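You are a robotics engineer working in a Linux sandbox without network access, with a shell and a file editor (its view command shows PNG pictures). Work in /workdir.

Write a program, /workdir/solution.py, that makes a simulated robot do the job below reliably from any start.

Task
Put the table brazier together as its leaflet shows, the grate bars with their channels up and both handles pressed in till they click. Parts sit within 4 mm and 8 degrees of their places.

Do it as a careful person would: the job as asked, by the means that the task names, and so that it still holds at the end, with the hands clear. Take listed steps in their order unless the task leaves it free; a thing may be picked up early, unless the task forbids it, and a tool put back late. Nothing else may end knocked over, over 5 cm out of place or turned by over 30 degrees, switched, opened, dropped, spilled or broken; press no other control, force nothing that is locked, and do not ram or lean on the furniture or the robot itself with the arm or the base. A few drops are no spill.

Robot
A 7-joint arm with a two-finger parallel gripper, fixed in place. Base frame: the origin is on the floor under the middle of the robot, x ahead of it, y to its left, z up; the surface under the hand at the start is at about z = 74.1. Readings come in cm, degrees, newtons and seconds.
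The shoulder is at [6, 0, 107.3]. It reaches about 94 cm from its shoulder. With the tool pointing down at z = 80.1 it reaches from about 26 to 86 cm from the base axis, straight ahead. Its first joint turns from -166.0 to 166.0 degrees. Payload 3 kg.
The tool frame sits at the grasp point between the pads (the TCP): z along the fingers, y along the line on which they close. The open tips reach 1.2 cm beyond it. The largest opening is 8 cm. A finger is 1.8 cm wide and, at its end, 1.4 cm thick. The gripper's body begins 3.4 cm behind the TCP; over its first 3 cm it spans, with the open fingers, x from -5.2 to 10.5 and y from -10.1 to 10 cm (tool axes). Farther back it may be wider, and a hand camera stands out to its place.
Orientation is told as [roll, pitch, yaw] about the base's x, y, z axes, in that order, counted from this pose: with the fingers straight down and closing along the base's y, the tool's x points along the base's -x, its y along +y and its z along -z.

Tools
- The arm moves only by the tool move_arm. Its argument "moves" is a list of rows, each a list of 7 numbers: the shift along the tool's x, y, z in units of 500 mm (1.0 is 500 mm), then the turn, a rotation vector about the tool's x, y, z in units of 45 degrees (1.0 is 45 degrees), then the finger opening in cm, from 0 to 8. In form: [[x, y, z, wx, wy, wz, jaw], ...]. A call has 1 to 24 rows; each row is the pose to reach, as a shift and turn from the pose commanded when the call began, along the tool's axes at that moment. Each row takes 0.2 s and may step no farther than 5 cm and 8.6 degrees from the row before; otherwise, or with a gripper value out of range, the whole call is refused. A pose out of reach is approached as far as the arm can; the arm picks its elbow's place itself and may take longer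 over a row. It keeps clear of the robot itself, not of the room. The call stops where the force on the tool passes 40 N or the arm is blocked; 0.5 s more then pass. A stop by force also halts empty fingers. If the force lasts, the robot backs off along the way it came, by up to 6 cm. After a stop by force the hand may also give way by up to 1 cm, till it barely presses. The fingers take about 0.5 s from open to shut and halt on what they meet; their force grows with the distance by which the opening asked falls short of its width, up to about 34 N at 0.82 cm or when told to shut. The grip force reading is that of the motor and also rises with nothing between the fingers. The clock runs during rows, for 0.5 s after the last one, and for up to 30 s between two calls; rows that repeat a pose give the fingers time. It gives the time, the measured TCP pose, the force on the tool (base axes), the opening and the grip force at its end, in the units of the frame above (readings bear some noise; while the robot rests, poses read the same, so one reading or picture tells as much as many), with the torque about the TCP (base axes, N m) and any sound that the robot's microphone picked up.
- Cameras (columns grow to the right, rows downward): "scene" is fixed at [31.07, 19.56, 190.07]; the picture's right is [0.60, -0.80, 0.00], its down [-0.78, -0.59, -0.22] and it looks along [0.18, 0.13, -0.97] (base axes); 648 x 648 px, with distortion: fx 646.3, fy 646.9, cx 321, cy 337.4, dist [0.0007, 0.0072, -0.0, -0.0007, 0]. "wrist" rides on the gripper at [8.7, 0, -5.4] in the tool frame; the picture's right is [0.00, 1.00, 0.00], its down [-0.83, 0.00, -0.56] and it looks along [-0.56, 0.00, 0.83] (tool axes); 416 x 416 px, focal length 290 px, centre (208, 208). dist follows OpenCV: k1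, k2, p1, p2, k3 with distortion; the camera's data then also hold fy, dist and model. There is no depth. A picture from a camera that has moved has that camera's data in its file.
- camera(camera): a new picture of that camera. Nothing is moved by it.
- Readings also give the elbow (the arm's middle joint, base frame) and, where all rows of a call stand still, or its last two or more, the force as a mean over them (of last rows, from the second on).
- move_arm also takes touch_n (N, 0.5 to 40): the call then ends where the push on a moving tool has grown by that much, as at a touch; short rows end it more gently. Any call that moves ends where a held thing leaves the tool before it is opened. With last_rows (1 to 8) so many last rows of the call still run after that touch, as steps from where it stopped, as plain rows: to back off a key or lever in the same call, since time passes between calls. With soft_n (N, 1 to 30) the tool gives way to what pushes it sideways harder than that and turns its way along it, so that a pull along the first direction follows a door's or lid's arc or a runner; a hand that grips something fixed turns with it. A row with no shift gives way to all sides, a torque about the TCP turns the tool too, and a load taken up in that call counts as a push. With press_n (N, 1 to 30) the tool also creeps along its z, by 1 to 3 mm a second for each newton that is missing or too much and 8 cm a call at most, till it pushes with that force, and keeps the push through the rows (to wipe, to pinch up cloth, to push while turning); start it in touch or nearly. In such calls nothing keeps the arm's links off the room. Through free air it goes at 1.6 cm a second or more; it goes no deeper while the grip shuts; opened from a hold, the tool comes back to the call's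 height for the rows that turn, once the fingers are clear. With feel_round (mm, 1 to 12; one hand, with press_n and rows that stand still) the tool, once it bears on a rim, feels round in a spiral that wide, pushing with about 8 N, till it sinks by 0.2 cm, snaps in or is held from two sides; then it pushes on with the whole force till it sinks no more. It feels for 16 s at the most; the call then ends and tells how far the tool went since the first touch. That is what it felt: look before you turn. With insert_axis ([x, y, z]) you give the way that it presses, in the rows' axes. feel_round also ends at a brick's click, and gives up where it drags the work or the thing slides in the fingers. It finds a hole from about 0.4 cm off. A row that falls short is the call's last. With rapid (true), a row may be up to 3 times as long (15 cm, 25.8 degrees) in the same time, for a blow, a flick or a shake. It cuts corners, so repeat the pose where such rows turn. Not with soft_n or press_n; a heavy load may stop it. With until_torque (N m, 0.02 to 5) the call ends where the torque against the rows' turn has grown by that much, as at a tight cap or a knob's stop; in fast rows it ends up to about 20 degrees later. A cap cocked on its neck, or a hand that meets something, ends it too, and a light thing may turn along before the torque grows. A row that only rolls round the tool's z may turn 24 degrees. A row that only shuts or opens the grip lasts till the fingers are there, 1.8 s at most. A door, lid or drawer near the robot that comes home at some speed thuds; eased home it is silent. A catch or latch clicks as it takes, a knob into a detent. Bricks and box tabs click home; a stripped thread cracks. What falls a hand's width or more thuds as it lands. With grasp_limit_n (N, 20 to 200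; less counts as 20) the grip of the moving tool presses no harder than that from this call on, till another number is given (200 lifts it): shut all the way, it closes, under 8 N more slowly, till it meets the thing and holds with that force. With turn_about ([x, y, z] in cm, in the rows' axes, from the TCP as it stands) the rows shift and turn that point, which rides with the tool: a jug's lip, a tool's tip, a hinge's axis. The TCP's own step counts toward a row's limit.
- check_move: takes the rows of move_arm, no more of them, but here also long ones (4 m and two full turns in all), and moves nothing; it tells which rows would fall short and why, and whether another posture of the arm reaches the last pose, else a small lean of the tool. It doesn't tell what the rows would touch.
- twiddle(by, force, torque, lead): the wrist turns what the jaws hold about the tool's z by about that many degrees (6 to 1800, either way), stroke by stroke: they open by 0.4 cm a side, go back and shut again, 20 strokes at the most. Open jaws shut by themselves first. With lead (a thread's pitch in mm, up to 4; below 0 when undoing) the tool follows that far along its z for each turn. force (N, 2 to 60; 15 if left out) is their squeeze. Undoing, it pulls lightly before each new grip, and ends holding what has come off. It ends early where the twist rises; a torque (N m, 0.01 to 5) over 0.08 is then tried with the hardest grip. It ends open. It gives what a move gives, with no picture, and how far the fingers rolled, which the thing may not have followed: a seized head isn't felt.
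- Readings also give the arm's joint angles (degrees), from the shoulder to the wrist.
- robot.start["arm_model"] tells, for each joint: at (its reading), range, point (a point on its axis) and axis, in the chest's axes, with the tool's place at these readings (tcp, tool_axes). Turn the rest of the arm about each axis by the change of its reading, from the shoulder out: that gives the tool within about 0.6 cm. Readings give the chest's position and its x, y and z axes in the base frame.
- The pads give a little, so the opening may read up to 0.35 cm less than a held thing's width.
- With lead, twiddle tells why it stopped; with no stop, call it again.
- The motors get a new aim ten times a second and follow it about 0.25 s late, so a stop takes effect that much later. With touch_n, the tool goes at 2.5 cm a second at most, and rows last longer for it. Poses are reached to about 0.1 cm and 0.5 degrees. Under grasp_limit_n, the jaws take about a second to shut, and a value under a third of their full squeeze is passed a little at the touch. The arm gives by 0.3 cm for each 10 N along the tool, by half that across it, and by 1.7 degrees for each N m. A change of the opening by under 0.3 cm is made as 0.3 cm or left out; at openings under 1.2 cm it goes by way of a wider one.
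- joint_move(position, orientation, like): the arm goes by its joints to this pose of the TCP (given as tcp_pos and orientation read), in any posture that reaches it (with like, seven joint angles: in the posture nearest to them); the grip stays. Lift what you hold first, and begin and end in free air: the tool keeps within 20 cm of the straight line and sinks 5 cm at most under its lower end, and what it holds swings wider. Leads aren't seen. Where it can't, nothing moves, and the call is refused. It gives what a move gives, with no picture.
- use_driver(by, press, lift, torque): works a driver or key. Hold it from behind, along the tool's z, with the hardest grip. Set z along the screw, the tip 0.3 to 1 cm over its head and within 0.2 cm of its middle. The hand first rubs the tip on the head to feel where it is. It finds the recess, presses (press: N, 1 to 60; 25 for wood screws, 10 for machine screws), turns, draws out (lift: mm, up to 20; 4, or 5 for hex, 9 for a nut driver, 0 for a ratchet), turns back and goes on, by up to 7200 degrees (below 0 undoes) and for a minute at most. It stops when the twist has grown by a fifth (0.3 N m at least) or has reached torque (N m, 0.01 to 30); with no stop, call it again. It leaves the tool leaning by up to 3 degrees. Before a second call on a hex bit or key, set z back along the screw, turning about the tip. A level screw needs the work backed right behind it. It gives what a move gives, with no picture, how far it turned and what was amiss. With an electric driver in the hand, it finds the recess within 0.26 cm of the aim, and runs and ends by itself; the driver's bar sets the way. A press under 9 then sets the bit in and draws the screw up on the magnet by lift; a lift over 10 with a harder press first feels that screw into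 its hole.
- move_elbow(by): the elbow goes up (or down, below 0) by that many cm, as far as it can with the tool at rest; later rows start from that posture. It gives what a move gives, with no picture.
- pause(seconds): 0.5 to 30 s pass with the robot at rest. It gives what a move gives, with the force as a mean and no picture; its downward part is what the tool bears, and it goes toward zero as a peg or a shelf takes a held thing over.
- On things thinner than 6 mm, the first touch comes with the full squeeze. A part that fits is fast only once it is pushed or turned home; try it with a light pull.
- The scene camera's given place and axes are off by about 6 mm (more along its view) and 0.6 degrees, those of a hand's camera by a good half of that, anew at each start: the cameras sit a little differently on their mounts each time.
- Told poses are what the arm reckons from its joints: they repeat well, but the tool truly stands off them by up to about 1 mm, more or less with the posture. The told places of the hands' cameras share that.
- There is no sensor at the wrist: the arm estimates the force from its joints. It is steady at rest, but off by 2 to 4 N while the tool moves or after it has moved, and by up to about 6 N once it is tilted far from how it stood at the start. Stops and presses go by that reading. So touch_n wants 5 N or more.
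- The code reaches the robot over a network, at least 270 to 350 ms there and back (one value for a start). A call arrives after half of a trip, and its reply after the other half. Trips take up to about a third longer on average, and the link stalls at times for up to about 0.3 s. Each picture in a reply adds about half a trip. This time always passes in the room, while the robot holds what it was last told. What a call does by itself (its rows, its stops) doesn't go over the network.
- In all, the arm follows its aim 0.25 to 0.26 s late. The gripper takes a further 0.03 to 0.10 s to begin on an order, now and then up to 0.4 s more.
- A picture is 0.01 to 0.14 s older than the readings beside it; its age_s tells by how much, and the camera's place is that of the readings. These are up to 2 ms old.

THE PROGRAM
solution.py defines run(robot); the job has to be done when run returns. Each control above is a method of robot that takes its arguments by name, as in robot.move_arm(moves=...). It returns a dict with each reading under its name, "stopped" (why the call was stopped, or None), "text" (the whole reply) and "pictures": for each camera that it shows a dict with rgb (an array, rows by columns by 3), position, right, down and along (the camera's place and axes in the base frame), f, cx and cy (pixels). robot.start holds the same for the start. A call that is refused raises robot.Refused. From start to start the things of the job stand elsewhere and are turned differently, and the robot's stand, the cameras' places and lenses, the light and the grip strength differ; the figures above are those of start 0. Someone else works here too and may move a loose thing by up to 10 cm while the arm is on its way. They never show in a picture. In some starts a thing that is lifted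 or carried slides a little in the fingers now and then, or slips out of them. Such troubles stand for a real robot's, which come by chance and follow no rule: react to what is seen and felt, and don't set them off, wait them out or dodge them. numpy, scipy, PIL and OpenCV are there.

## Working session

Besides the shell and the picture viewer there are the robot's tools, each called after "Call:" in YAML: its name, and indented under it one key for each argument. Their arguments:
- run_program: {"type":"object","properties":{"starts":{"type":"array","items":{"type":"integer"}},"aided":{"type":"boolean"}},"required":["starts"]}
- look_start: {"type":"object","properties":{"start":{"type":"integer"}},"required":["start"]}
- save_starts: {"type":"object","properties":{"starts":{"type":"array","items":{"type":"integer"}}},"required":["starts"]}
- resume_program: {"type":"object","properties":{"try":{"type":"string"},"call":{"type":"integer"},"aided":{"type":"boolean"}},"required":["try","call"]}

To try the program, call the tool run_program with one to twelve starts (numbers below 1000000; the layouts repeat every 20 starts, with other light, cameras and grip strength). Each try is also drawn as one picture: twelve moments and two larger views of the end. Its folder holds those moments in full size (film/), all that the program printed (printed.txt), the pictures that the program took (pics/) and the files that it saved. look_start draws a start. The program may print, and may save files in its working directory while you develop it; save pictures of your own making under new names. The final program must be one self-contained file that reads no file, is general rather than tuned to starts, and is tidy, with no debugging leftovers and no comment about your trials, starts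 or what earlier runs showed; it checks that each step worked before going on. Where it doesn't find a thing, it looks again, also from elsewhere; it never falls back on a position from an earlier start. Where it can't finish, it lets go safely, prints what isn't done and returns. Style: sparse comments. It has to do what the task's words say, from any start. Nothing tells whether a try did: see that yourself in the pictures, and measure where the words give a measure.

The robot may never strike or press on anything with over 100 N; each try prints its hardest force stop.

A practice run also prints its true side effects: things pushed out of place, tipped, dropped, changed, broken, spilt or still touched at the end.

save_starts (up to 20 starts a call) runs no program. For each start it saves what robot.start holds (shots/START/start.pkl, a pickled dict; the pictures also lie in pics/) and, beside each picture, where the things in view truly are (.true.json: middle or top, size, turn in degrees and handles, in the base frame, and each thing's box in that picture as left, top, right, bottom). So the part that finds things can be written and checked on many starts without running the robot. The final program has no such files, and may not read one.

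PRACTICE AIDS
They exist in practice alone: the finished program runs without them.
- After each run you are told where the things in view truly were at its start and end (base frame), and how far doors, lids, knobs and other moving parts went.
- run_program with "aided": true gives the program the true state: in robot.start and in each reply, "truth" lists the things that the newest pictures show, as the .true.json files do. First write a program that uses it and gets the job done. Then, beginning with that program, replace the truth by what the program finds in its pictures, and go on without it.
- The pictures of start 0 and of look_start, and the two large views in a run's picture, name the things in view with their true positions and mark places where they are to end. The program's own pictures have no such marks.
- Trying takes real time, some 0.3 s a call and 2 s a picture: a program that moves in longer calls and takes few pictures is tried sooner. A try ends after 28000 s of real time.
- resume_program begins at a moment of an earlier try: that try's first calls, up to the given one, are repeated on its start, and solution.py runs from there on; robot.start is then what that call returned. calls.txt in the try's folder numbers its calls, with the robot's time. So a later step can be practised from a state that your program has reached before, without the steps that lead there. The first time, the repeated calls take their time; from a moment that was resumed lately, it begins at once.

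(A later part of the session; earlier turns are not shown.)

```bash
cd /workdir && cat src/c_view.py src/d_find.py
```

```text
# ---------------------------------------------------------------- pictures

MOUNT = np.array([[0, -0.827, -0.5622, 8.63], [1, 0, 0, 0], [0, -0.5622, 0.827, -5.3], [0, 0, 0, 1]])
DIRECTIONS = 12


class View:
    """A picture. `errors` holds, for each camera, how it truly sits against its told place."""

    def __init__(self, picture, camera, errors, opening=8.0):
        self.camera, self.errors, self.opening = camera, errors, opening
        self.told = shift(*picture["position"])
        axes = np.array([picture[k] for k in ("right", "down", "along")], float).T
        self.told[:3, :3] = Rotation.from_matrix(axes).as_matrix()
        self.tool = self.told @ inv(MOUNT) if camera == "wrist" else None
        self.focal = np.array([picture["f"], picture.get("fy", picture["f"])])
        self.centre = np.array([picture["cx"], picture["cy"]]) - 0.5
        rgb = np.ascontiguousarray(picture["rgb"], dtype=np.uint8)
        if picture.get("dist") is not None:
            K = np.diag([*self.focal, 1.0])
            K[:2, 2] = self.centre
            rgb = cv2.undistort(rgb, K, np.array(picture["dist"], float))
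        self.rgb = rgb
        self.image = cv2.GaussianBlur(rgb.astype(np.float32), (0, 0), 0.6)
        self.size = np.array(rgb.shape[1::-1])
        self._maps, self._rise = {}, (None, None)

    @property
    def pose(self):
        return self.told @ self.errors[self.camera]

    def pixels(self, local):
        return local[..., :2] / np.maximum(local[..., 2:], 0.1) * self.focal + self.centre

    def project(self, points):
        return self.pixels(carry(inv(self.pose), points))

    def rays(self, pixels):
        flat = (pixels - self.centre) / self.focal
        return unit(np.concatenate([flat, np.ones_like(flat[..., :1])], -1) @ self.pose[:3, :3].T)

    def inside(self, pixels, margin=3):
        return ((pixels > margin) & (pixels < self.size - 1 - margin)).all(-1)

    def sample(self, pixels, image=None):
        grid = np.asarray(pixels, np.float32)
        flat = grid.reshape(len(grid), -1, 2)
        out = cv2.remap(self.image if image is None else image, flat[..., 0], flat[..., 1],
                        cv2.INTER_LINEAR, borderMode=cv2.BORDER_REPLICATE)
        return out.reshape(grid.shape[:-1] + out.shape[2:])

    def fingers(self):
        if self.tool is None:
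            return []
        return [(FINGER, self.tool @ turn(z=a) @ shift(y=self.opening / 2)) for a in (0, 180)]

    def clear(self, points, screens=(), fingers=True):
        """Which points are in the picture and behind none of the (shape, pose) screens."""
        local = carry(inv(self.pose), points)
        free = (local[:, 2] > 2) & self.inside(self.pixels(local))
        for shape, T in list(screens) + (self.fingers() if fingers else []):
            back = inv(T)
            grown = 0.1 if shape is FINGER else -0.02
            free[free] = ~shape.hides(carry(back, points[free]), carry(back, self.pose[:3, 3]), grown)
        return free

    def tint_rise(self, cue, slack):
        if self._rise[0] != (cue, slack):
            self._rise = (cue, slack), rising(cue(*np.moveaxis(self.image, 2, 0)), slack / 2)
        return self._rise[1]

    def edge_maps(self, slack):
        """For each direction, how much of an edge lies within `slack` pixels, in hundredths."""
        if slack not in self._maps:
            gx, gy = (cv2.Sobel(self.image, cv2.CV_32F, *d, scale=1 / 8) for d in ((1, 0), (0, 1)))
            light = cv2.GaussianBlur(self.image.mean(2), (0, 0), 2) + 40
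            xx, xy, yy = ((a * b).sum(2) / light ** 2 for a, b in ((gx, gx), (gx, gy), (gy, gy)))
            maps = []
            for a in np.arange(DIRECTIONS) * np.pi / DIRECTIONS:
                c, s = float(np.cos(a)), float(np.sin(a))
                power = c * c * xx + 2 * c * s * xy + s * s * yy
                m = power / (power + 0.05 ** 2) * (power / (xx + yy + 1e-9)) ** 6
                m = cv2.dilate(m, np.ones((2 * int(slack / 2) + 1,) * 2, np.uint8))
                m = cv2.GaussianBlur(m, (0, 0), slack / 2)
                maps.append(np.rint(100 * m - 50 * cv2.blur(m, (21, 21))).astype(np.int8))
            self._maps[slack] = np.array(maps)
        return self._maps[slack]


class Edges:
    """The edges of a shape that one picture shows."""

    def __init__(self, view, shape, T, screens=(), cue=None):
        index, out = shape.facing(carry(inv(T), view.pose[:3, 3]))
        free = view.clear(carry(T, shape.points[index]), screens, shape is not FINGER)
        self.view, self.cue, self.out = view, cue, out[free]
        self.points, self.tangents = shape.points[index[free]], shape.tangents[index[free]]
        rays = unit(self.points - carry(inv(T), view.pose[:3, 3]))
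        self.crosswise = abs((unit(np.cross(rays, self.tangents)) * unit(np.cross(rays, [1, 0, 0]))).sum(1)) < 0.9

    def __len__(self):
        return len(self.points)

    def trace(self, T):
        """Camera coordinates, pixels, picture normals, and whether these point off the shape."""
        M = inv(self.view.pose) @ T
        local = carry(M, self.points)
        pixels = self.view.pixels(local)
        along, out = (self.view.pixels(local + 0.01 * d @ M[:3, :3].T) - pixels
                      for d in (self.tangents, self.out))
        normals = unit(np.c_[-along[:, 1], along[:, 0]])
        return local, pixels, normals, np.sign((out * normals).sum(1))

    def match(self, T, spread):
        """For each point the likeliest colour step across it: its offset in pixels and its weight."""
        local, pixels, normals, outward = self.trace(T)
        s = np.arange(-np.ceil(2.5 * spread) - 1, np.ceil(2.5 * spread) + 1.01, 0.5)
        line = pixels[:, None] + s[:, None] * normals[:, None]
        side = np.c_[normals[:, 1], -normals[:, 0]][:, None]
        profile = sum(self.view.sample(line + k * side) for k in (-1.5, 0, 1.5)) / 3
        slope = np.linalg.norm(profile[:, 2:] - profile[:, :-2], axis=2)
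        a, b, c = slope[:, :-2], slope[:, 1:-1], slope[:, 2:]
        peak = (b > a) & (b >= c)
        offsets = s[2:-2] + np.where(peak, 0.25 * (c - a) / np.maximum(2 * b - a - c, 1e-6), 0)
        power = (b / (profile[:, 2:-2].mean(2) + 40)) ** 2
        likely = peak * power / (power + 0.05 ** 2) * np.exp(-0.5 * (offsets / spread) ** 2)
        if self.cue:
            tint = self.cue(*np.moveaxis(profile, 2, 0))
            fall = (tint[:, :-4] - tint[:, 4:]) * outward[:, None]
            likely *= np.where(outward[:, None] == 0, 0.7, 0.55 + 0.45 * np.tanh(5 * fall))
        best = np.arange(len(self)), likely.argmax(1)
        return local, normals, offsets[best], likely[best]

    def scores(self, T, poses, slack):
        """How well each of the poses near T lies on picture edges, summed for long and cross edges."""
        _, _, normals, outward = self.trace(T)
        way = np.round(np.arctan2(normals[:, 1], normals[:, 0]) * DIRECTIONS / np.pi).astype(int)
        M = (inv(self.view.pose) @ poses).astype(np.float32)
        sums = np.zeros((2, len(poses)))
        for k, group in enumerate((~self.crosswise, self.crosswise)):
            use = np.flatnonzero(group)
            if len(use):
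                use = use[np.linspace(0, len(use) - 1, min(len(use), 120)).astype(int)]
                local = self.points[use] @ M[:, :3, :3].transpose(0, 2, 1) + M[:, None, :3, 3]
                at = np.clip(self.view.pixels(local).round(), 0, self.view.size - 1).astype(int)
                u, v = at[..., 0], at[..., 1]
                score = self.view.edge_maps(slack)[way[use] % DIRECTIONS, v, u] / 100
                if self.cue:
                    rise = self.view.tint_rise(self.cue, slack)[v, u]
                    score = score - (rise * (normals * outward[:, None])[use]).sum(-1)
                sums[k] = score.mean(1) * group.sum()
        return sums


def rising(tint, blur):
    """The direction in which a tint rises, of length near 1 at a clear step."""
    smooth = cv2.GaussianBlur(tint, (0, 0), blur)
    g = np.dstack([cv2.Sobel(smooth, cv2.CV_32F, *d, scale=0.3 * blur) for d in ((1, 0), (0, 1))])
    return g / np.sqrt((g ** 2).sum(2, keepdims=True) + 0.25)


def grid(*axes):
    """Poses for all combinations of (reach, step) along x, y, z and about x, y, z."""
    ticks = [np.arange(-round(a[0] / a[1]), round(a[0] / a[1]) + 1) * a[1] if a else [0] for a in axes]
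    d = np.array(list(itertools.product(*ticks, *[[0]] * (6 - len(axes)))), float)
    poses = np.tile(np.eye(4), (len(d), 1, 1))
    poses[:, :3, 3] = d[:, :3]
    poses[:, :3, :3] = Rotation.from_rotvec(d[:, 3:], degrees=True).as_matrix()
    return poses


def visible(kind, T, views, screens):
    return [e for e in (Edges(v, kind.shape, T, screens, kind.cue) for v in views) if len(e)]


def search(kind, T, views, offsets, slack, screens=(), count=1):
    """The few of these offsets from a pose that suit the pictures best, each with its score."""
    edges = visible(kind, T, views, screens)
    if not edges:
        return [(0.0, T)]
    counts = sum(np.array([(~e.crosswise).sum(), e.crosswise.sum()]) for e in edges)
    score = 1 / (counts + 8) @ sum(e.scores(T, T @ offsets, slack) for e in edges)
    corners = offsets[:, :3, :3] @ box(*kind.half, (0, kind.height)).T + offsets[:, :3, 3:]
    found = []
    for _ in range(count):
        best = score.argmax()
        found.append((score[best], T @ offsets[best]))
        score[abs(corners - corners[best]).max((1, 2)) < 0.45] = -9
    return found


def pulls(edges, T, spread):
    """Weighted misses, and how they change with the shape's pose and with the camera's."""
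    local, normals, miss, weight = edges.match(T, spread)
    g = normals * edges.view.focal / local[:, 2:]
    g = np.c_[g, -(g * local[:, :2]).sum(1) / local[:, 2]]
    own = g @ (inv(edges.view.pose) @ T)[:3, :3]
    J = np.c_[own, np.radians(np.cross(edges.points, own)), -g, -np.radians(np.cross(local, g))]
    root = np.sqrt(weight) / max(spread, 1.2)
    return miss * root, J * root[:, None]


def fit(kind, T, views, sigma, screens=(), spreads=(3, 2, 1.3, 0.9), prior=None):
    """Moves a pose onto the pictures' edges; sigma is how far it is expected to be from the prior."""
    prior = T if prior is None else prior
    stiff = 1 / np.array(sigma, float) ** 2
    for spread in spreads:
        edges = visible(kind, T, views, screens)
        for _ in range(3):
            H, b = np.diag(stiff), -stiff * untwist(inv(prior) @ T)
            for e in edges:
                miss, J = pulls(e, T, spread)
                H, b = H + J[:, :6].T @ J[:, :6], b + J[:, :6].T @ miss
            T = T @ twist(np.linalg.solve(H, b))
    return T


def support(kind, T, views, screens=(), cross_weight=4.0):
    """From 0 to 1: how much of the long edges and of the cross edges the pictures bear out."""
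    edges = visible(kind, T, views, screens)
    if not edges:
        return 0.0
    weight = np.concatenate([e.match(T, 1.3)[3] for e in edges])
    cross = np.concatenate([e.crosswise for e in edges])
    share = np.where(cross, min(cross_weight, (~cross).sum() / max(cross.sum(), 1)), 1.0)
    return float((weight * share).sum() / (share.sum() + 3))


def exposure(kind, T, views, screens):
    """How much of a part the pictures show, counted in whole views of it."""
    return sum(map(len, visible(kind, T, views, screens))) / len(kind.shape.facing(np.array([9, 12, 30]))[0])


def evidence(kind, T, views, screens):
    """Above zero where the pictures speak for a pose, and the more so the more they show of it."""
    chance = 0.45 if kind is HANDLE else 0.55
    return (support(kind.plain(), T, views, screens) - chance) * exposure(kind, T, views, screens)


def settle(kind, T, views, offsets, sigma, screens=(), count=2, slack=3):
    """The pose near T that the pictures bear out best, with its support."""
    starts = [T] + [S for _, S in search(kind, T, views, offsets, slack, screens, count)]
    fits = [fit(kind, S, views, sigma, screens, (3, 1.8, 1.1)) for S in starts]
    return max(((support(kind, S, views, screens), S) for S in fits), key=first)


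def calibrate(kind, T, views, sigma, camera_sigma, spreads=(3, 2, 1.3, 0.9, 0.7)):
    """Fits how the camera truly sits, together with a thing's pose. The fingers count as marks."""
    errors, camera = views[0].errors, views[0].camera
    stiff, prior = 1 / np.r_[sigma, camera_sigma] ** 2, T
    for spread in spreads:
        edges = visible(kind, T, views, ()) if kind else []
        marks = [(Edges(v, shape, pose), pose) for v in views for shape, pose in v.fingers()]
        for _ in range(3):
            H, b = np.diag(stiff), -stiff * np.r_[untwist(inv(prior) @ T), untwist(errors[camera])]
            for e, pose in [(e, T) for e in edges] + marks:
                miss, J = pulls(e, pose, spread)
                if pose is not T:
                    J[:, :6] = 0
                H, b = H + J.T @ J, b + J.T @ miss
            d = np.linalg.solve(H, b)
            T, errors[camera] = T @ twist(d[:6]), errors[camera] @ twist(d[6:])
    return T


def find_fingers(views):
    offsets = grid((1.2, 0.1), (1.2, 0.1), (1.2, 0.2))
    score = 0
    for v in views:
        for shape, pose in v.fingers():
            score += Edges(v, shape, pose).scores(pose, v.pose @ offsets @ inv(v.pose) @ pose, 3).sum(0)
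    views[0].errors["wrist"] = views[0].errors["wrist"] @ inv(offsets[np.argmax(score)])
    calibrate(None, np.eye(4), views, np.ones(6), [0.5] * 3 + [0.15] * 3)


class Plan:
    """A picture laid out on a level plane, in the axes of a frame."""

    CELL = 0.25

    def __init__(self, view, frame, x, y):
        X, Y = np.meshgrid(*(np.arange(*span(a), self.CELL) for a in (x, y)))
        points = carry(frame, np.dstack([X, Y, 0 * X]))
        coarse = view.clear(points[::2, ::2].reshape(-1, 3)).reshape(X[::2, ::2].shape).astype(np.uint8)
        known = cv2.resize(cv2.erode(coarse, np.ones((3, 3))), X.shape[::-1])
        known[len(known) // 2, known.shape[1] // 2] |= not known.any()
        left, top, width, height = cv2.boundingRect(known)
        crop = slice(top, top + height), slice(left, left + width)
        self.frame, self.points, self.known = frame, points[crop], known[crop] > 0
        self.image = view.sample(view.project(self.points))

    def outlines(self, kind, count):
        """The places where the outline of a kind stands out most."""
        rise = rising(kind.tint(*np.moveaxis(self.image, 2, 0)), 1.3) * self.known[..., None]
        n = int(np.hypot(*kind.half) / self.CELL) + 2

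        def score(yaw):
            R = turn(z=yaw)[:2, :2]
            cells = (kind.rim[:, :2] @ R.T / self.CELL).round().astype(int) + n
            kernel = np.zeros((2 * n + 1, 2 * n + 1, 2), np.float32)
            np.add.at(kernel, (cells[:, 1], cells[:, 0]), -kind.rim[:, 2:] @ R.T)
            return sum(cv2.filter2D(rise[..., k].copy(), -1, kernel[..., k].copy()) for k in (0, 1))

        step = 180 if kind is POT else 2.5 if kind.half[0] > 9 else 5
        return self.peaks(score, step, kind.half, count)

    def dark_patches(self, half, count):
        red = self.image[..., 0] / np.percentile(self.image[self.known][:, 0], 60)
        darkness = (np.clip(2.5 - 5 * red, -1, 1) * self.known).astype(np.float32)
        X, Y = np.meshgrid(*[np.arange(-75, 76) * self.CELL] * 2)

        def score(yaw):
            inside = (abs(carry(turn(z=-yaw), np.dstack([X, Y, 0 * X]))[..., :2]) < half).all(2)
            return cv2.filter2D(darkness, -1, (inside / inside.sum()).astype(np.float32))

        return self.peaks(score, 4, half, count)

    def peaks(self, score, step, half, count):
        scores = np.array([score(yaw) for yaw in np.arange(0, 180, step)])
        best, yaws = np.where(self.known, scores.max(0), -9), scores.argmax(0) * step
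        found = []
        for _ in range(count):
            i = np.unravel_index(best.argmax(), best.shape)
            T = level(self.points[i], yaw_of(self.frame) + yaws[i])
            found.append((best[i], T))
            best[(abs(carry(inv(T), self.points)[..., :2]) < np.add(half, 1)).all(2)] = -9
        return found


# ---------------------------------------------------------------- finding things

BENCH_GUESS = 74.0
WORK_AREA = (-60, 60), (-40, 28)
ANY_POSE = 1, 1, 1, 15, 5, 5


def seen_spot(view, height):
    eye, along = view.pose[:3, 3], view.pose[:3, 2]
    return eye + along * (height - eye[2]) / along[2]


def find_pan(views, bench):
    """The pan's pose, roughly, with how well the pictures bear it out."""
    z = bench + RIM - 2
    patches = [patch for view in views
               for patch in Plan(view, shift(*seen_spot(view, z)), 50, 50).dark_patches((14.5, 9), 2)]
    found = []
    for _, T in sorted(patches, key=lambda patch: -patch[0])[:3]:
        if T[:2, 1] @ T[:2, 3] < 0:
            T = T @ turn(z=180)
        T = T @ shift(0, -MIDDLE, bench - z)
        T = search(PAN, T, views, grid((3, 0.5), (3, 0.5), (1.4, 0.7), 0, 0, (8, 2)), 4)[0][1]
        T = fit(PAN, T, views, [2, 2, 2, 0.01, 0.01, 3])
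        found.append((support(PAN, T, views), T))
    return max(found, key=first)


def overlap(a, A, b, B):
    """The share of one part's middle line that lies inside another part's footprint."""
    line = carry(inv(B) @ A, np.linspace(-1, 1, 15)[:, None] * [a.half[0], 0, 0])
    return (abs(line[:, :2]) < np.add(b.half, 0.5)).all(1).mean()


def find_parts(kind, views, frame, count, screens, wanted):
    """Poses of a kind of part standing about on the frame's plane, each with how clear it is."""
    lift = kind.height - min(1.0, kind.height / 2)
    peaks = [(*peak, view) for view in views
             for peak in Plan(view, frame @ shift(z=lift), *WORK_AREA).outlines(kind, count + 2)]
    swing = 0 if kind is POT else (6, 0.75) if kind.half[0] > 9 else (10, 2)
    found = []
    for score, T, view in sorted(peaks, key=first, reverse=True):
        T = T @ shift(z=-lift)
        sure = [other for q, other in found if q > 0.55]
        if score < 0.35 or len(sure) > count or len(found) >= count + (10 if len(sure) < count else 4):
            break
        if wanted(T) and not any(overlap(kind, T, kind, other) > 0.6 for other in sure):
            T = search(kind, T, [view], grid((1.6, 0.2), (0.8, 0.2)), 2, screens)[0][1]
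            tries = [settle(kind, T @ shift(z=abs(roll) / 50) @ turn(x=roll), views,
                            grid((0.6, 0.3), (1.05, 0.15), 0, 0, 0, swing), [1, 1, 0.3, 4, 3, 3], screens, 1)
                     for roll in ((0, 22, -22) if kind is GUTTER else (0,))]
            quality, T = max(tries, key=first)
            astray = max(0, abs(T[2, 3] - frame[2, 3]) - 0.4) / 4 + (not wanted(T))
            found.append((quality * min(1.0, 0.5 + 0.7 * score) - astray, T))
            log("   cand", kind.name, score, quality, found[-1][0], untwist(inv(frame) @ T)[:3].round(1), round(tilt_of(T)))  #dev
    return found


def fresh_segments(view, screens):
    """The straight edges in a picture that no known thing accounts for, as the rays to their ends."""
    known = np.zeros(view.size[::-1], np.uint8)
    for shape, T in screens + view.fingers():
        edges = Edges(view, shape, T, screens)
        if len(edges):
            strokes = view.project(carry(T, edges.points[:, None] + [[-0.3], [0.3]] * edges.tangents[:, None]))
            cv2.polylines(known, strokes.round().astype(np.int32), False, 1, 3)
    found = [cv2.createLineSegmentDetector().detect(np.uint8(127 * np.log(view.rgb[..., c] / 40 + 1)))[0]
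             for c in (0, 2)]
    ends = np.vstack([np.zeros((1, 2, 2))] + [f.reshape(-1, 2, 2) for f in found if f is not None])
    taken = view.sample(np.linspace(ends[:, 0], ends[:, 1], 12, axis=1), known).mean(1)
    return view.rays(ends[(np.linalg.norm(ends[:, 1] - ends[:, 0], axis=1) > 20) & (taken < 0.7)])


def meeting_lines(a, rays_a, b, rays_b):
    """The stretches in space on which segments of two pictures agree."""
    eye, other = a.pose[:3, 3], b.pose[:3, 3]
    plane_a, plane_b = (unit(np.cross(rays[:, 0], rays[:, 1])) for rays in (rays_a, rays_b))
    i, j = np.nonzero(abs(plane_a @ plane_b.T) < 0.985)
    ends, others = (origin + rays * ((plane @ (point - origin))[:, None, None] / (rays @ plane[..., None] + 1e-9))
                    for origin, rays, point, plane in ((eye, rays_a[i], other, plane_b[j]),
                                                       (other, rays_b[j], eye, plane_a[i])))
    along = unit(ends[:, 1:] - ends[:, :1])
    s, t = (np.sort(((e - ends[:, :1]) * along).sum(2)) for e in (ends, others))
    shared = np.c_[np.maximum(s, t)[:, 0], np.minimum(s, t)[:, 1]]
    return (ends[:, :1] + shared[..., None] * along)[shared[:, 1] - shared[:, 0] > 2]


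def fresh_lines(kind, views, screens, wanted, count):
    """The clearest straight edges in space that might belong to a part of this kind."""
    segments = [(view, fresh_segments(view, screens)) for view in views]
    lines = np.vstack([meeting_lines(*a, *b) for a, b in itertools.combinations(segments, 2)])
    length = np.linalg.norm(lines[:, 1] - lines[:, 0], axis=1)
    keep = (length < 2 * kind.half[0] + 1) & wanted(lines)
    points = np.linspace(lines[keep, 0], lines[keep, 1], 8, axis=1)
    score = np.zeros(len(points))
    for view in views:
        pixels = view.project(points)
        du, dv = (pixels[:, -1] - pixels[:, 0]).T
        way = np.round(np.arctan2(du, -dv) * DIRECTIONS / np.pi).astype(int) % DIRECTIONS
        u, v = np.clip(pixels.round(), 0, view.size - 1).astype(int).T
        seen = view.clear(points.reshape(-1, 3), screens).reshape(-1, 8).T
        score += (seen * (view.edge_maps(2)[way, v, u] / 100 - 0.25)).mean(0) * np.sqrt(length[keep])
    while count and score.max(initial=0) > 0:
        a, b = points[score.argmax(), [0, -1]]
        score[np.linalg.norm(np.cross(points - a, unit(b - a)), axis=2).max(1) < 0.6] = 0
        count -= 1
        yield a, b


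def poses_on_line(kind, a, b):
    """Poses, each with offsets to try, that lay one of a part's long edges on a line."""
    rails = []
    for point in kind.shape.points[abs(kind.shape.tangents[:, 0]) > 0.999] * [0, 1, 1]:
        if all(np.linalg.norm(point - other) > 0.45 for other in rails):
            rails.append(point)
    x, y, z = unit(b - a)
    frame = level((a + b) / 2, np.degrees(np.arctan2(y, x))) @ turn(y=-np.degrees(np.arcsin(z)))
    slides = grid((max(0, kind.half[0] - np.linalg.norm(b - a) / 2) + 0.3, 0.3))
    offsets = np.vstack([slides @ shift(*kind.middle - rail) for rail in rails])
    return [(frame @ turn(x=roll) @ shift(*-kind.middle), offsets)
            for roll in np.linspace(0, 180 if kind is BRICK else 360, 20, endpoint=False)]


def poses_on_blobs(views, screens, wanted):
    """Poses for the pot, each with offsets to try, where blue patches of two pictures meet."""
    sights, centres = [], []
    for view in views:
        _, _, stats, middles = cv2.connectedComponentsWithStats(np.uint8(blue(*np.moveaxis(view.image, 2, 0)) > 0.5))
        sights += [(view.pose[:3, 3], ray) for ray in view.rays(middles[1:][stats[1:, 4] > 120])]
    for (a, u), (b, v) in itertools.combinations(sights, 2):
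        if u @ v < 0.98 and (a != b).any():
            s, t = np.linalg.lstsq(np.c_[u, -v], b - a, rcond=None)[0]
            ends = np.array([a + s * u, b + t * v])
            if np.linalg.norm(ends[0] - ends[1]) < 1.2 and wanted(ends[None])[0]:
                centres.append(ends.mean(0))
    centres = np.reshape([c for c in centres if all(s.gap(carry(inv(T), [c]))[0] > 1 for s, T in screens)], (-1, 3))
    near = np.linalg.norm(centres[:, None] - centres, axis=2) < 1.2
    lies = [np.eye(4), turn(y=180)] + [turn(z=yaw) @ turn(y=a) for a in (45, 90, 135) for yaw in range(0, 360, 30)]
    for _ in range(3):
        if near.any():
            group = near[near.sum(1).argmax()].copy()
            near[group] = near[:, group] = False
            yield from ((shift(*centres[group].mean(0)) @ lie @ shift(*-POT.middle), grid(*[(0.9, 0.3)] * 3))
                        for lie in lies)


def rolled_fits(kind, T, views, screens, thorough=False):
    """The poses near T, rolled any way about the part's length, that lie on the pictures' edges."""
    step = {BAR: 30, GUTTER: 90, HANDLE: 10}.get(kind, 360)
    offsets = grid((0.8, 0.2), (0.45, 0.15), (0.3, 0.15))
    tries = [settle(kind.plain(), T @ shift(*kind.middle) @ turn(x=roll) @ shift(*-kind.middle), views, offsets,
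                    ANY_POSE, screens, int(thorough or roll == 0)) for roll in range(0, 360, step)]
    return [T for _, T in tries]


def true_roll(kind, T, views, screens):
    """Long edges look much alike however a part is rolled; close pictures of the cross edges tell."""
    def merit(S):
        return support(kind.plain(), S, views, screens, cross_weight=99) + 0.04 * (S is T)

    return T if merit(T) > 0.8 else max([T] + rolled_fits(kind, T, views, screens, kind is BAR), key=merit)


def find_anywhere(kind, views, screens, wanted):
    """Poses in which a part of this kind may have come to lie."""
    plain, guesses = kind.plain(), []
    if kind is POT:
        groups = [poses_on_blobs(views, screens, wanted)]
    else:
        groups = [poses_on_line(kind, *line) for line in fresh_lines(kind, views, screens, wanted, 10)]
    for group in groups:
        found = [search(plain, T, nearest(views, T), offsets, 3, screens)[0] for T, offsets in group]
        guesses += sorted(found, key=first)[-(6 if kind is POT else 2):]
    return [fit(plain, T, nearest(views, T), ANY_POSE, screens, (4, 2.5, 1.3))
            for _, T in sorted(guesses, key=first)[-12:]]


def nearest(views, T):
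    """The few closest pictures that have a pose in sight."""
    return sorted((v for v in views if v.inside(v.project(T[:3, 3]), -20)),
                  key=lambda v: np.linalg.norm((v.pose - T)[:3, 3]))[:5]


def find_leaflets(views, pan):
    """For each x of the pan's frame, the y at which the white cards behind the work begin."""
    x, y = np.arange(-70, 70, 0.5), np.arange(10, 45, 0.5)
    X, Y = np.meshgrid(x, y)
    points, votes = carry(pan, np.dstack([X, Y, 0 * X])), 0
    for view in views:
        r, _, b = np.moveaxis(view.sample(view.project(points)) / np.median(view.image, axis=(0, 1)), 2, 0)
        seen = view.clear(points.reshape(-1, 3), [(PAN.shape, pan)]).reshape(X.shape)
        votes = votes + seen * np.where((b > 1.7) & (b > 1.2 * r), 1, -1)
    white = cv2.morphologyEx((votes > 0).astype(np.uint8), cv2.MORPH_OPEN, np.ones((4, 8)))
    front = np.where(white.any(0), y[white.argmax(0)], 30)
    return x, grey_erosion(grey_opening(front, 70), 7)
```

```bash
cd /workdir && cat dev/log.py; ls runs | tail -12; grep -h -A6 "===== comb" runs/036*/log.txt | grep "plan\|lean\|=====\|NOTE" | cut -c1-140
```

```text
import pickle, time
np.set_printoptions(precision=2, suppress=True, linewidth=220)
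def log(*a):
    with open("log.txt", "a") as f:
        print(*[round(float(x), 2) if isinstance(x, (float, np.floating)) else x for x in a], file=f)
def log_move(arm, n, miss, options):
    r = arm.reading
    extra = {k: r[k] for k in r if k not in ("text", "time", "tcp_pos", "orientation", "force", "torque", "opening", "grip_force", "joint angles", "elbow", "chest position", "chest axes", "mean force", "truth", "pictures", "stopped") and "joints allow" not in k}
    log("   mv#%d t%.1f n%d" % (SPY["spy"].n, r["time"], n), np.array(r["tcp_pos"]), np.array(r["orientation"]), "miss", miss, "F", arm.force.round(1), "M", np.array(r["torque"]), "jaw", arm.jaw, r["opening"], r["grip_force"], "q", np.array(r["joint angles"]).round().astype(int), "el", round(r["elbow"][2]), options or "", (r["stopped"] or "")[:70], str({k: v for k, v in extra.items() if not k.startswith("stopped in")} or ""))
SPY = {"truths": {}}
class Spy:
    def __init__(s, robot):
        s.r = robot; s.start = robot.start; s.Refused = robot.Refused; s.n = 0; s.truth = robot.start.get("truth"); SPY["spy"] = s; s.last = None
    def __getattr__(s, name):
        def call(**k):
            s.n += 1
            r = getattr(s.r, name)(**k)
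            if r.get("truth"): s.truth = SPY.setdefault("truths", {})[s.n] = r["truth"]
            for c, p in (r.get("pictures") or {}).items(): SPY[tuple(np.round(p["position"], 2))] = s.n
            return r
        return call
def number(v): return SPY.get(tuple(np.round(v.told[:3, 3], 2)), 0)
def log_fit(tag, part, before, views, screens, quality):
    spy = SPY["spy"]; c = carry(part.pose, [0, 0, part.kind.height / 2])
    tr = [t for t in spy.truth or [] if part.kind.name.split()[-1] in t["name"]]
    t = min(tr, key=lambda t: np.linalg.norm(c - t["centre"])) if tr else None
    log(" #%d" % spy.n, tag, part.kind.name, "moved", untwist(inv(before) @ part.pose), "support", quality,
        *(("err", part.pose[:3, :3].T @ (c - t["centre"]), "tilt", tilt_of(part.pose), t["tilt"]) if t else ()))
    with open("fits.pkl", "ab") as f:
        names = {id(k.shape): k.name for k in (PAN, *KIT, *STANDS.values())}
        pickle.dump(dict(n=spy.n, tag=tag, kind=part.kind.name, before=before, pose=part.pose, views=[(number(v), v.opening) for v in views], errors=dict(views[0].errors), screens=[(names[id(s)], T) for s, T in screens], truth=t), f)
def log_truth(job):
    tr = SPY["spy"].truth
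    if tr:
        P = inv(job.bench.pan.pose)
        log("TRUTH", *["%s%s t%d" % (t["name"].split()[-1], carry(P, t["centre"]), t["tilt"]) for t in tr if abs(carry(P, t["centre"])[0]) < 16 and abs(carry(P, t["centre"])[1]) < 11])
RESUME = None
def log_review(job, spot, views):
    log("NOTE review")
    save_state(job, "reviews.pkl", spot=spot, views=[(number(v), v.opening) for v in views], truths=[SPY["truths"].get(number(v)) for v in views])
def save_state(job, name="states.pkl", **more):
    b = job.bench
    with open(name, "ab") as f:
        pickle.dump(dict(**more, doubts=job.doubts, tries=job.tries, homes=[("firebrick", T) for T in b.homes], clicked=[p.name for p in job.clicked], n=SPY["spy"].n, errors=job.errors, frame=b.frame, pan=b.pan.pose, leaflets=b.leaflets, rails=[(p.kind.name, p.pose) for p in b.stands], jaw=job.arm.jaw, hold=job.hold, held=job.held and (b.parts.index(job.held), HANDLING[job.held.kind].pinches.index(job.pinch)),
                         parts=[(p.kind.name, p.pose, p.place and p.place.name, p.stray) for p in b.parts]), f)
def restore(job):
    if not RESUME: return False
    import base64
    st = pickle.loads(base64.b64decode(RESUME)); K = {k.name: k for k in (*KIT, *STANDS.values())}
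    SPY["spy"].n = st["n"]; job.errors.update(st["errors"]); b = job.bench = Bench(st["frame"], st["leaflets"]); b.pan.pose = st["pan"]
    b.stands = [Part(K[n], T) for n, T in st["rails"]]; job.arm.jaw = st["jaw"]
    for n, T, place, *more in st["parts"]:
        b.parts.append(Part(K[n], T, *more)); b.parts[-1].place = next((p for p in PLACES if p.name == place), None)
    job.doubts = st.get("doubts", [] if st.get("doubt") is None else [st["doubt"]]); job.tries = st.get("tries", 2); b.homes = [T for n, T in st["homes"] if n == "firebrick"]; job.clicked = {p for p in PLACES if p.name in st.get("clicked", ())}
    if st["held"]: job.held = b.parts[st["held"][0]]; job.pinch = HANDLING[job.held.kind].pinches[st["held"][1]]; job.hold = st["hold"]
    return True
_run, _print = run, print
def print(*a, **k):
    if not str(a[0]).startswith("trying again"): _print(*[str(x)[:70] for x in a], **k)
def run(robot):
    try: _run(robot)
    except Exception as e:
        import traceback; log("NOTE CRASH", repr(e)); log(traceback.format_exc()); _print("CRASH", repr(e))
032_start19
033_start12
034_start12
035_start12
036_start80
036_start82
036_start84
036_start85
036_start87
036_start88
036_start90
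036_start93
===== comb 1
plan 9.71 [0. 0.] [-4.5   0.25 -0.  ]
   lean 8.0 wrist 57.85 35.47 1.94 [0.48 0.38]
   lean 8.0 wrist 57.93 35.44 1.94 [0.5 0.4]
===== comb 1
plan 3.36 [0. 0.] [4.5  0.29 6.  ]
===== comb 1
plan 3.36 [0. 0.] [4.5  0.29 6.  ]
   lean 3.6 wrist 43.06 62.69 1.7 [0.52 5.05]
===== comb 2
NOTE pull comb [-3.25 -2.66 -0.  ] 0.0
NOTE survey
===== comb 1
plan 2.12 [0. 0.] [-1.5   0.25 -0.  ]
   lean 4.0 wrist 28.92 34.51 1.7 [1.03 0.62]
   lean 4.0 wrist 28.93 34.54 1.7 [1.02 0.61]
===== comb 2
NOTE pull comb [-4.19 -0.31 -0.  ] 0.0
NOTE survey
===== comb 1
plan 0.6 [0. 0.] [-1.5   0.25 -0.  ]
   lean 0.02 wrist 29.67 32.67 1.7 [0.9  2.59]
   lean 0.03 wrist 29.51 32.68 1.7 [0.91 2.58]
===== comb 2
NOTE pull comb [-4.13 -0.73 -0.  ] 0.0
NOTE survey
===== comb 1
plan 3.93 [0. 0.] [ 1.5   0.25 -0.  ]
   lean 4.0 wrist 38.44 32.7 1.7 [1.   0.32]
   lean 8.0 wrist 38.0 31.66 1.98 [0.97 0.59]
===== comb 2
NOTE pull comb [-4.19 -0.14 -0.  ] 0.0
NOTE survey
===== comb 1
NOTE pull comb [-4.18 -0.42 -0.  ] 0.0
NOTE survey
===== comb 2
plan 15.84 [0. 0.] [-1.5   0.25 -0.  ]
   lean 20.0 wrist 21.97 25.28 2.33 [0.97 0.95]
   lean 20.0 wrist 21.84 25.28 2.37 [1.   0.96]
===== comb 2
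===== comb 1
plan 0.61 [0. 0.] [-1.5   0.25 -0.  ]
   lean 0.08 wrist 25.84 36.74 1.7 [0.88 0.92]
   lean 0.07 wrist 25.83 36.72 1.7 [0.91 0.95]
===== comb 2
NOTE pull comb [-4.18 -0.43 -0.  ] 0.0
NOTE survey
===== comb 1
NOTE pull comb [-4.17  0.53 -0.  ] 0.0
NOTE survey
===== comb 2
plan 16.04 [0. 0.] [-1.5  0.7 -0. ]
   lean 16.0 wrist 37.77 28.69 2.2 [1.62 0.55]
   lean 16.0 wrist 37.74 28.68 2.25 [1.61 0.56]
===== comb 1
NOTE pull comb [-4.2   0.11 -0.  ] 0.0
NOTE survey
===== comb 2
plan 16.14 [0. 0.] [-1.5  0.7 -0. ]
   lean 16.0 wrist 40.14 28.96 2.21 [1.66 0.6 ]
   lean 16.0 wrist 40.28 28.97 2.24 [1.65 0.59]
```

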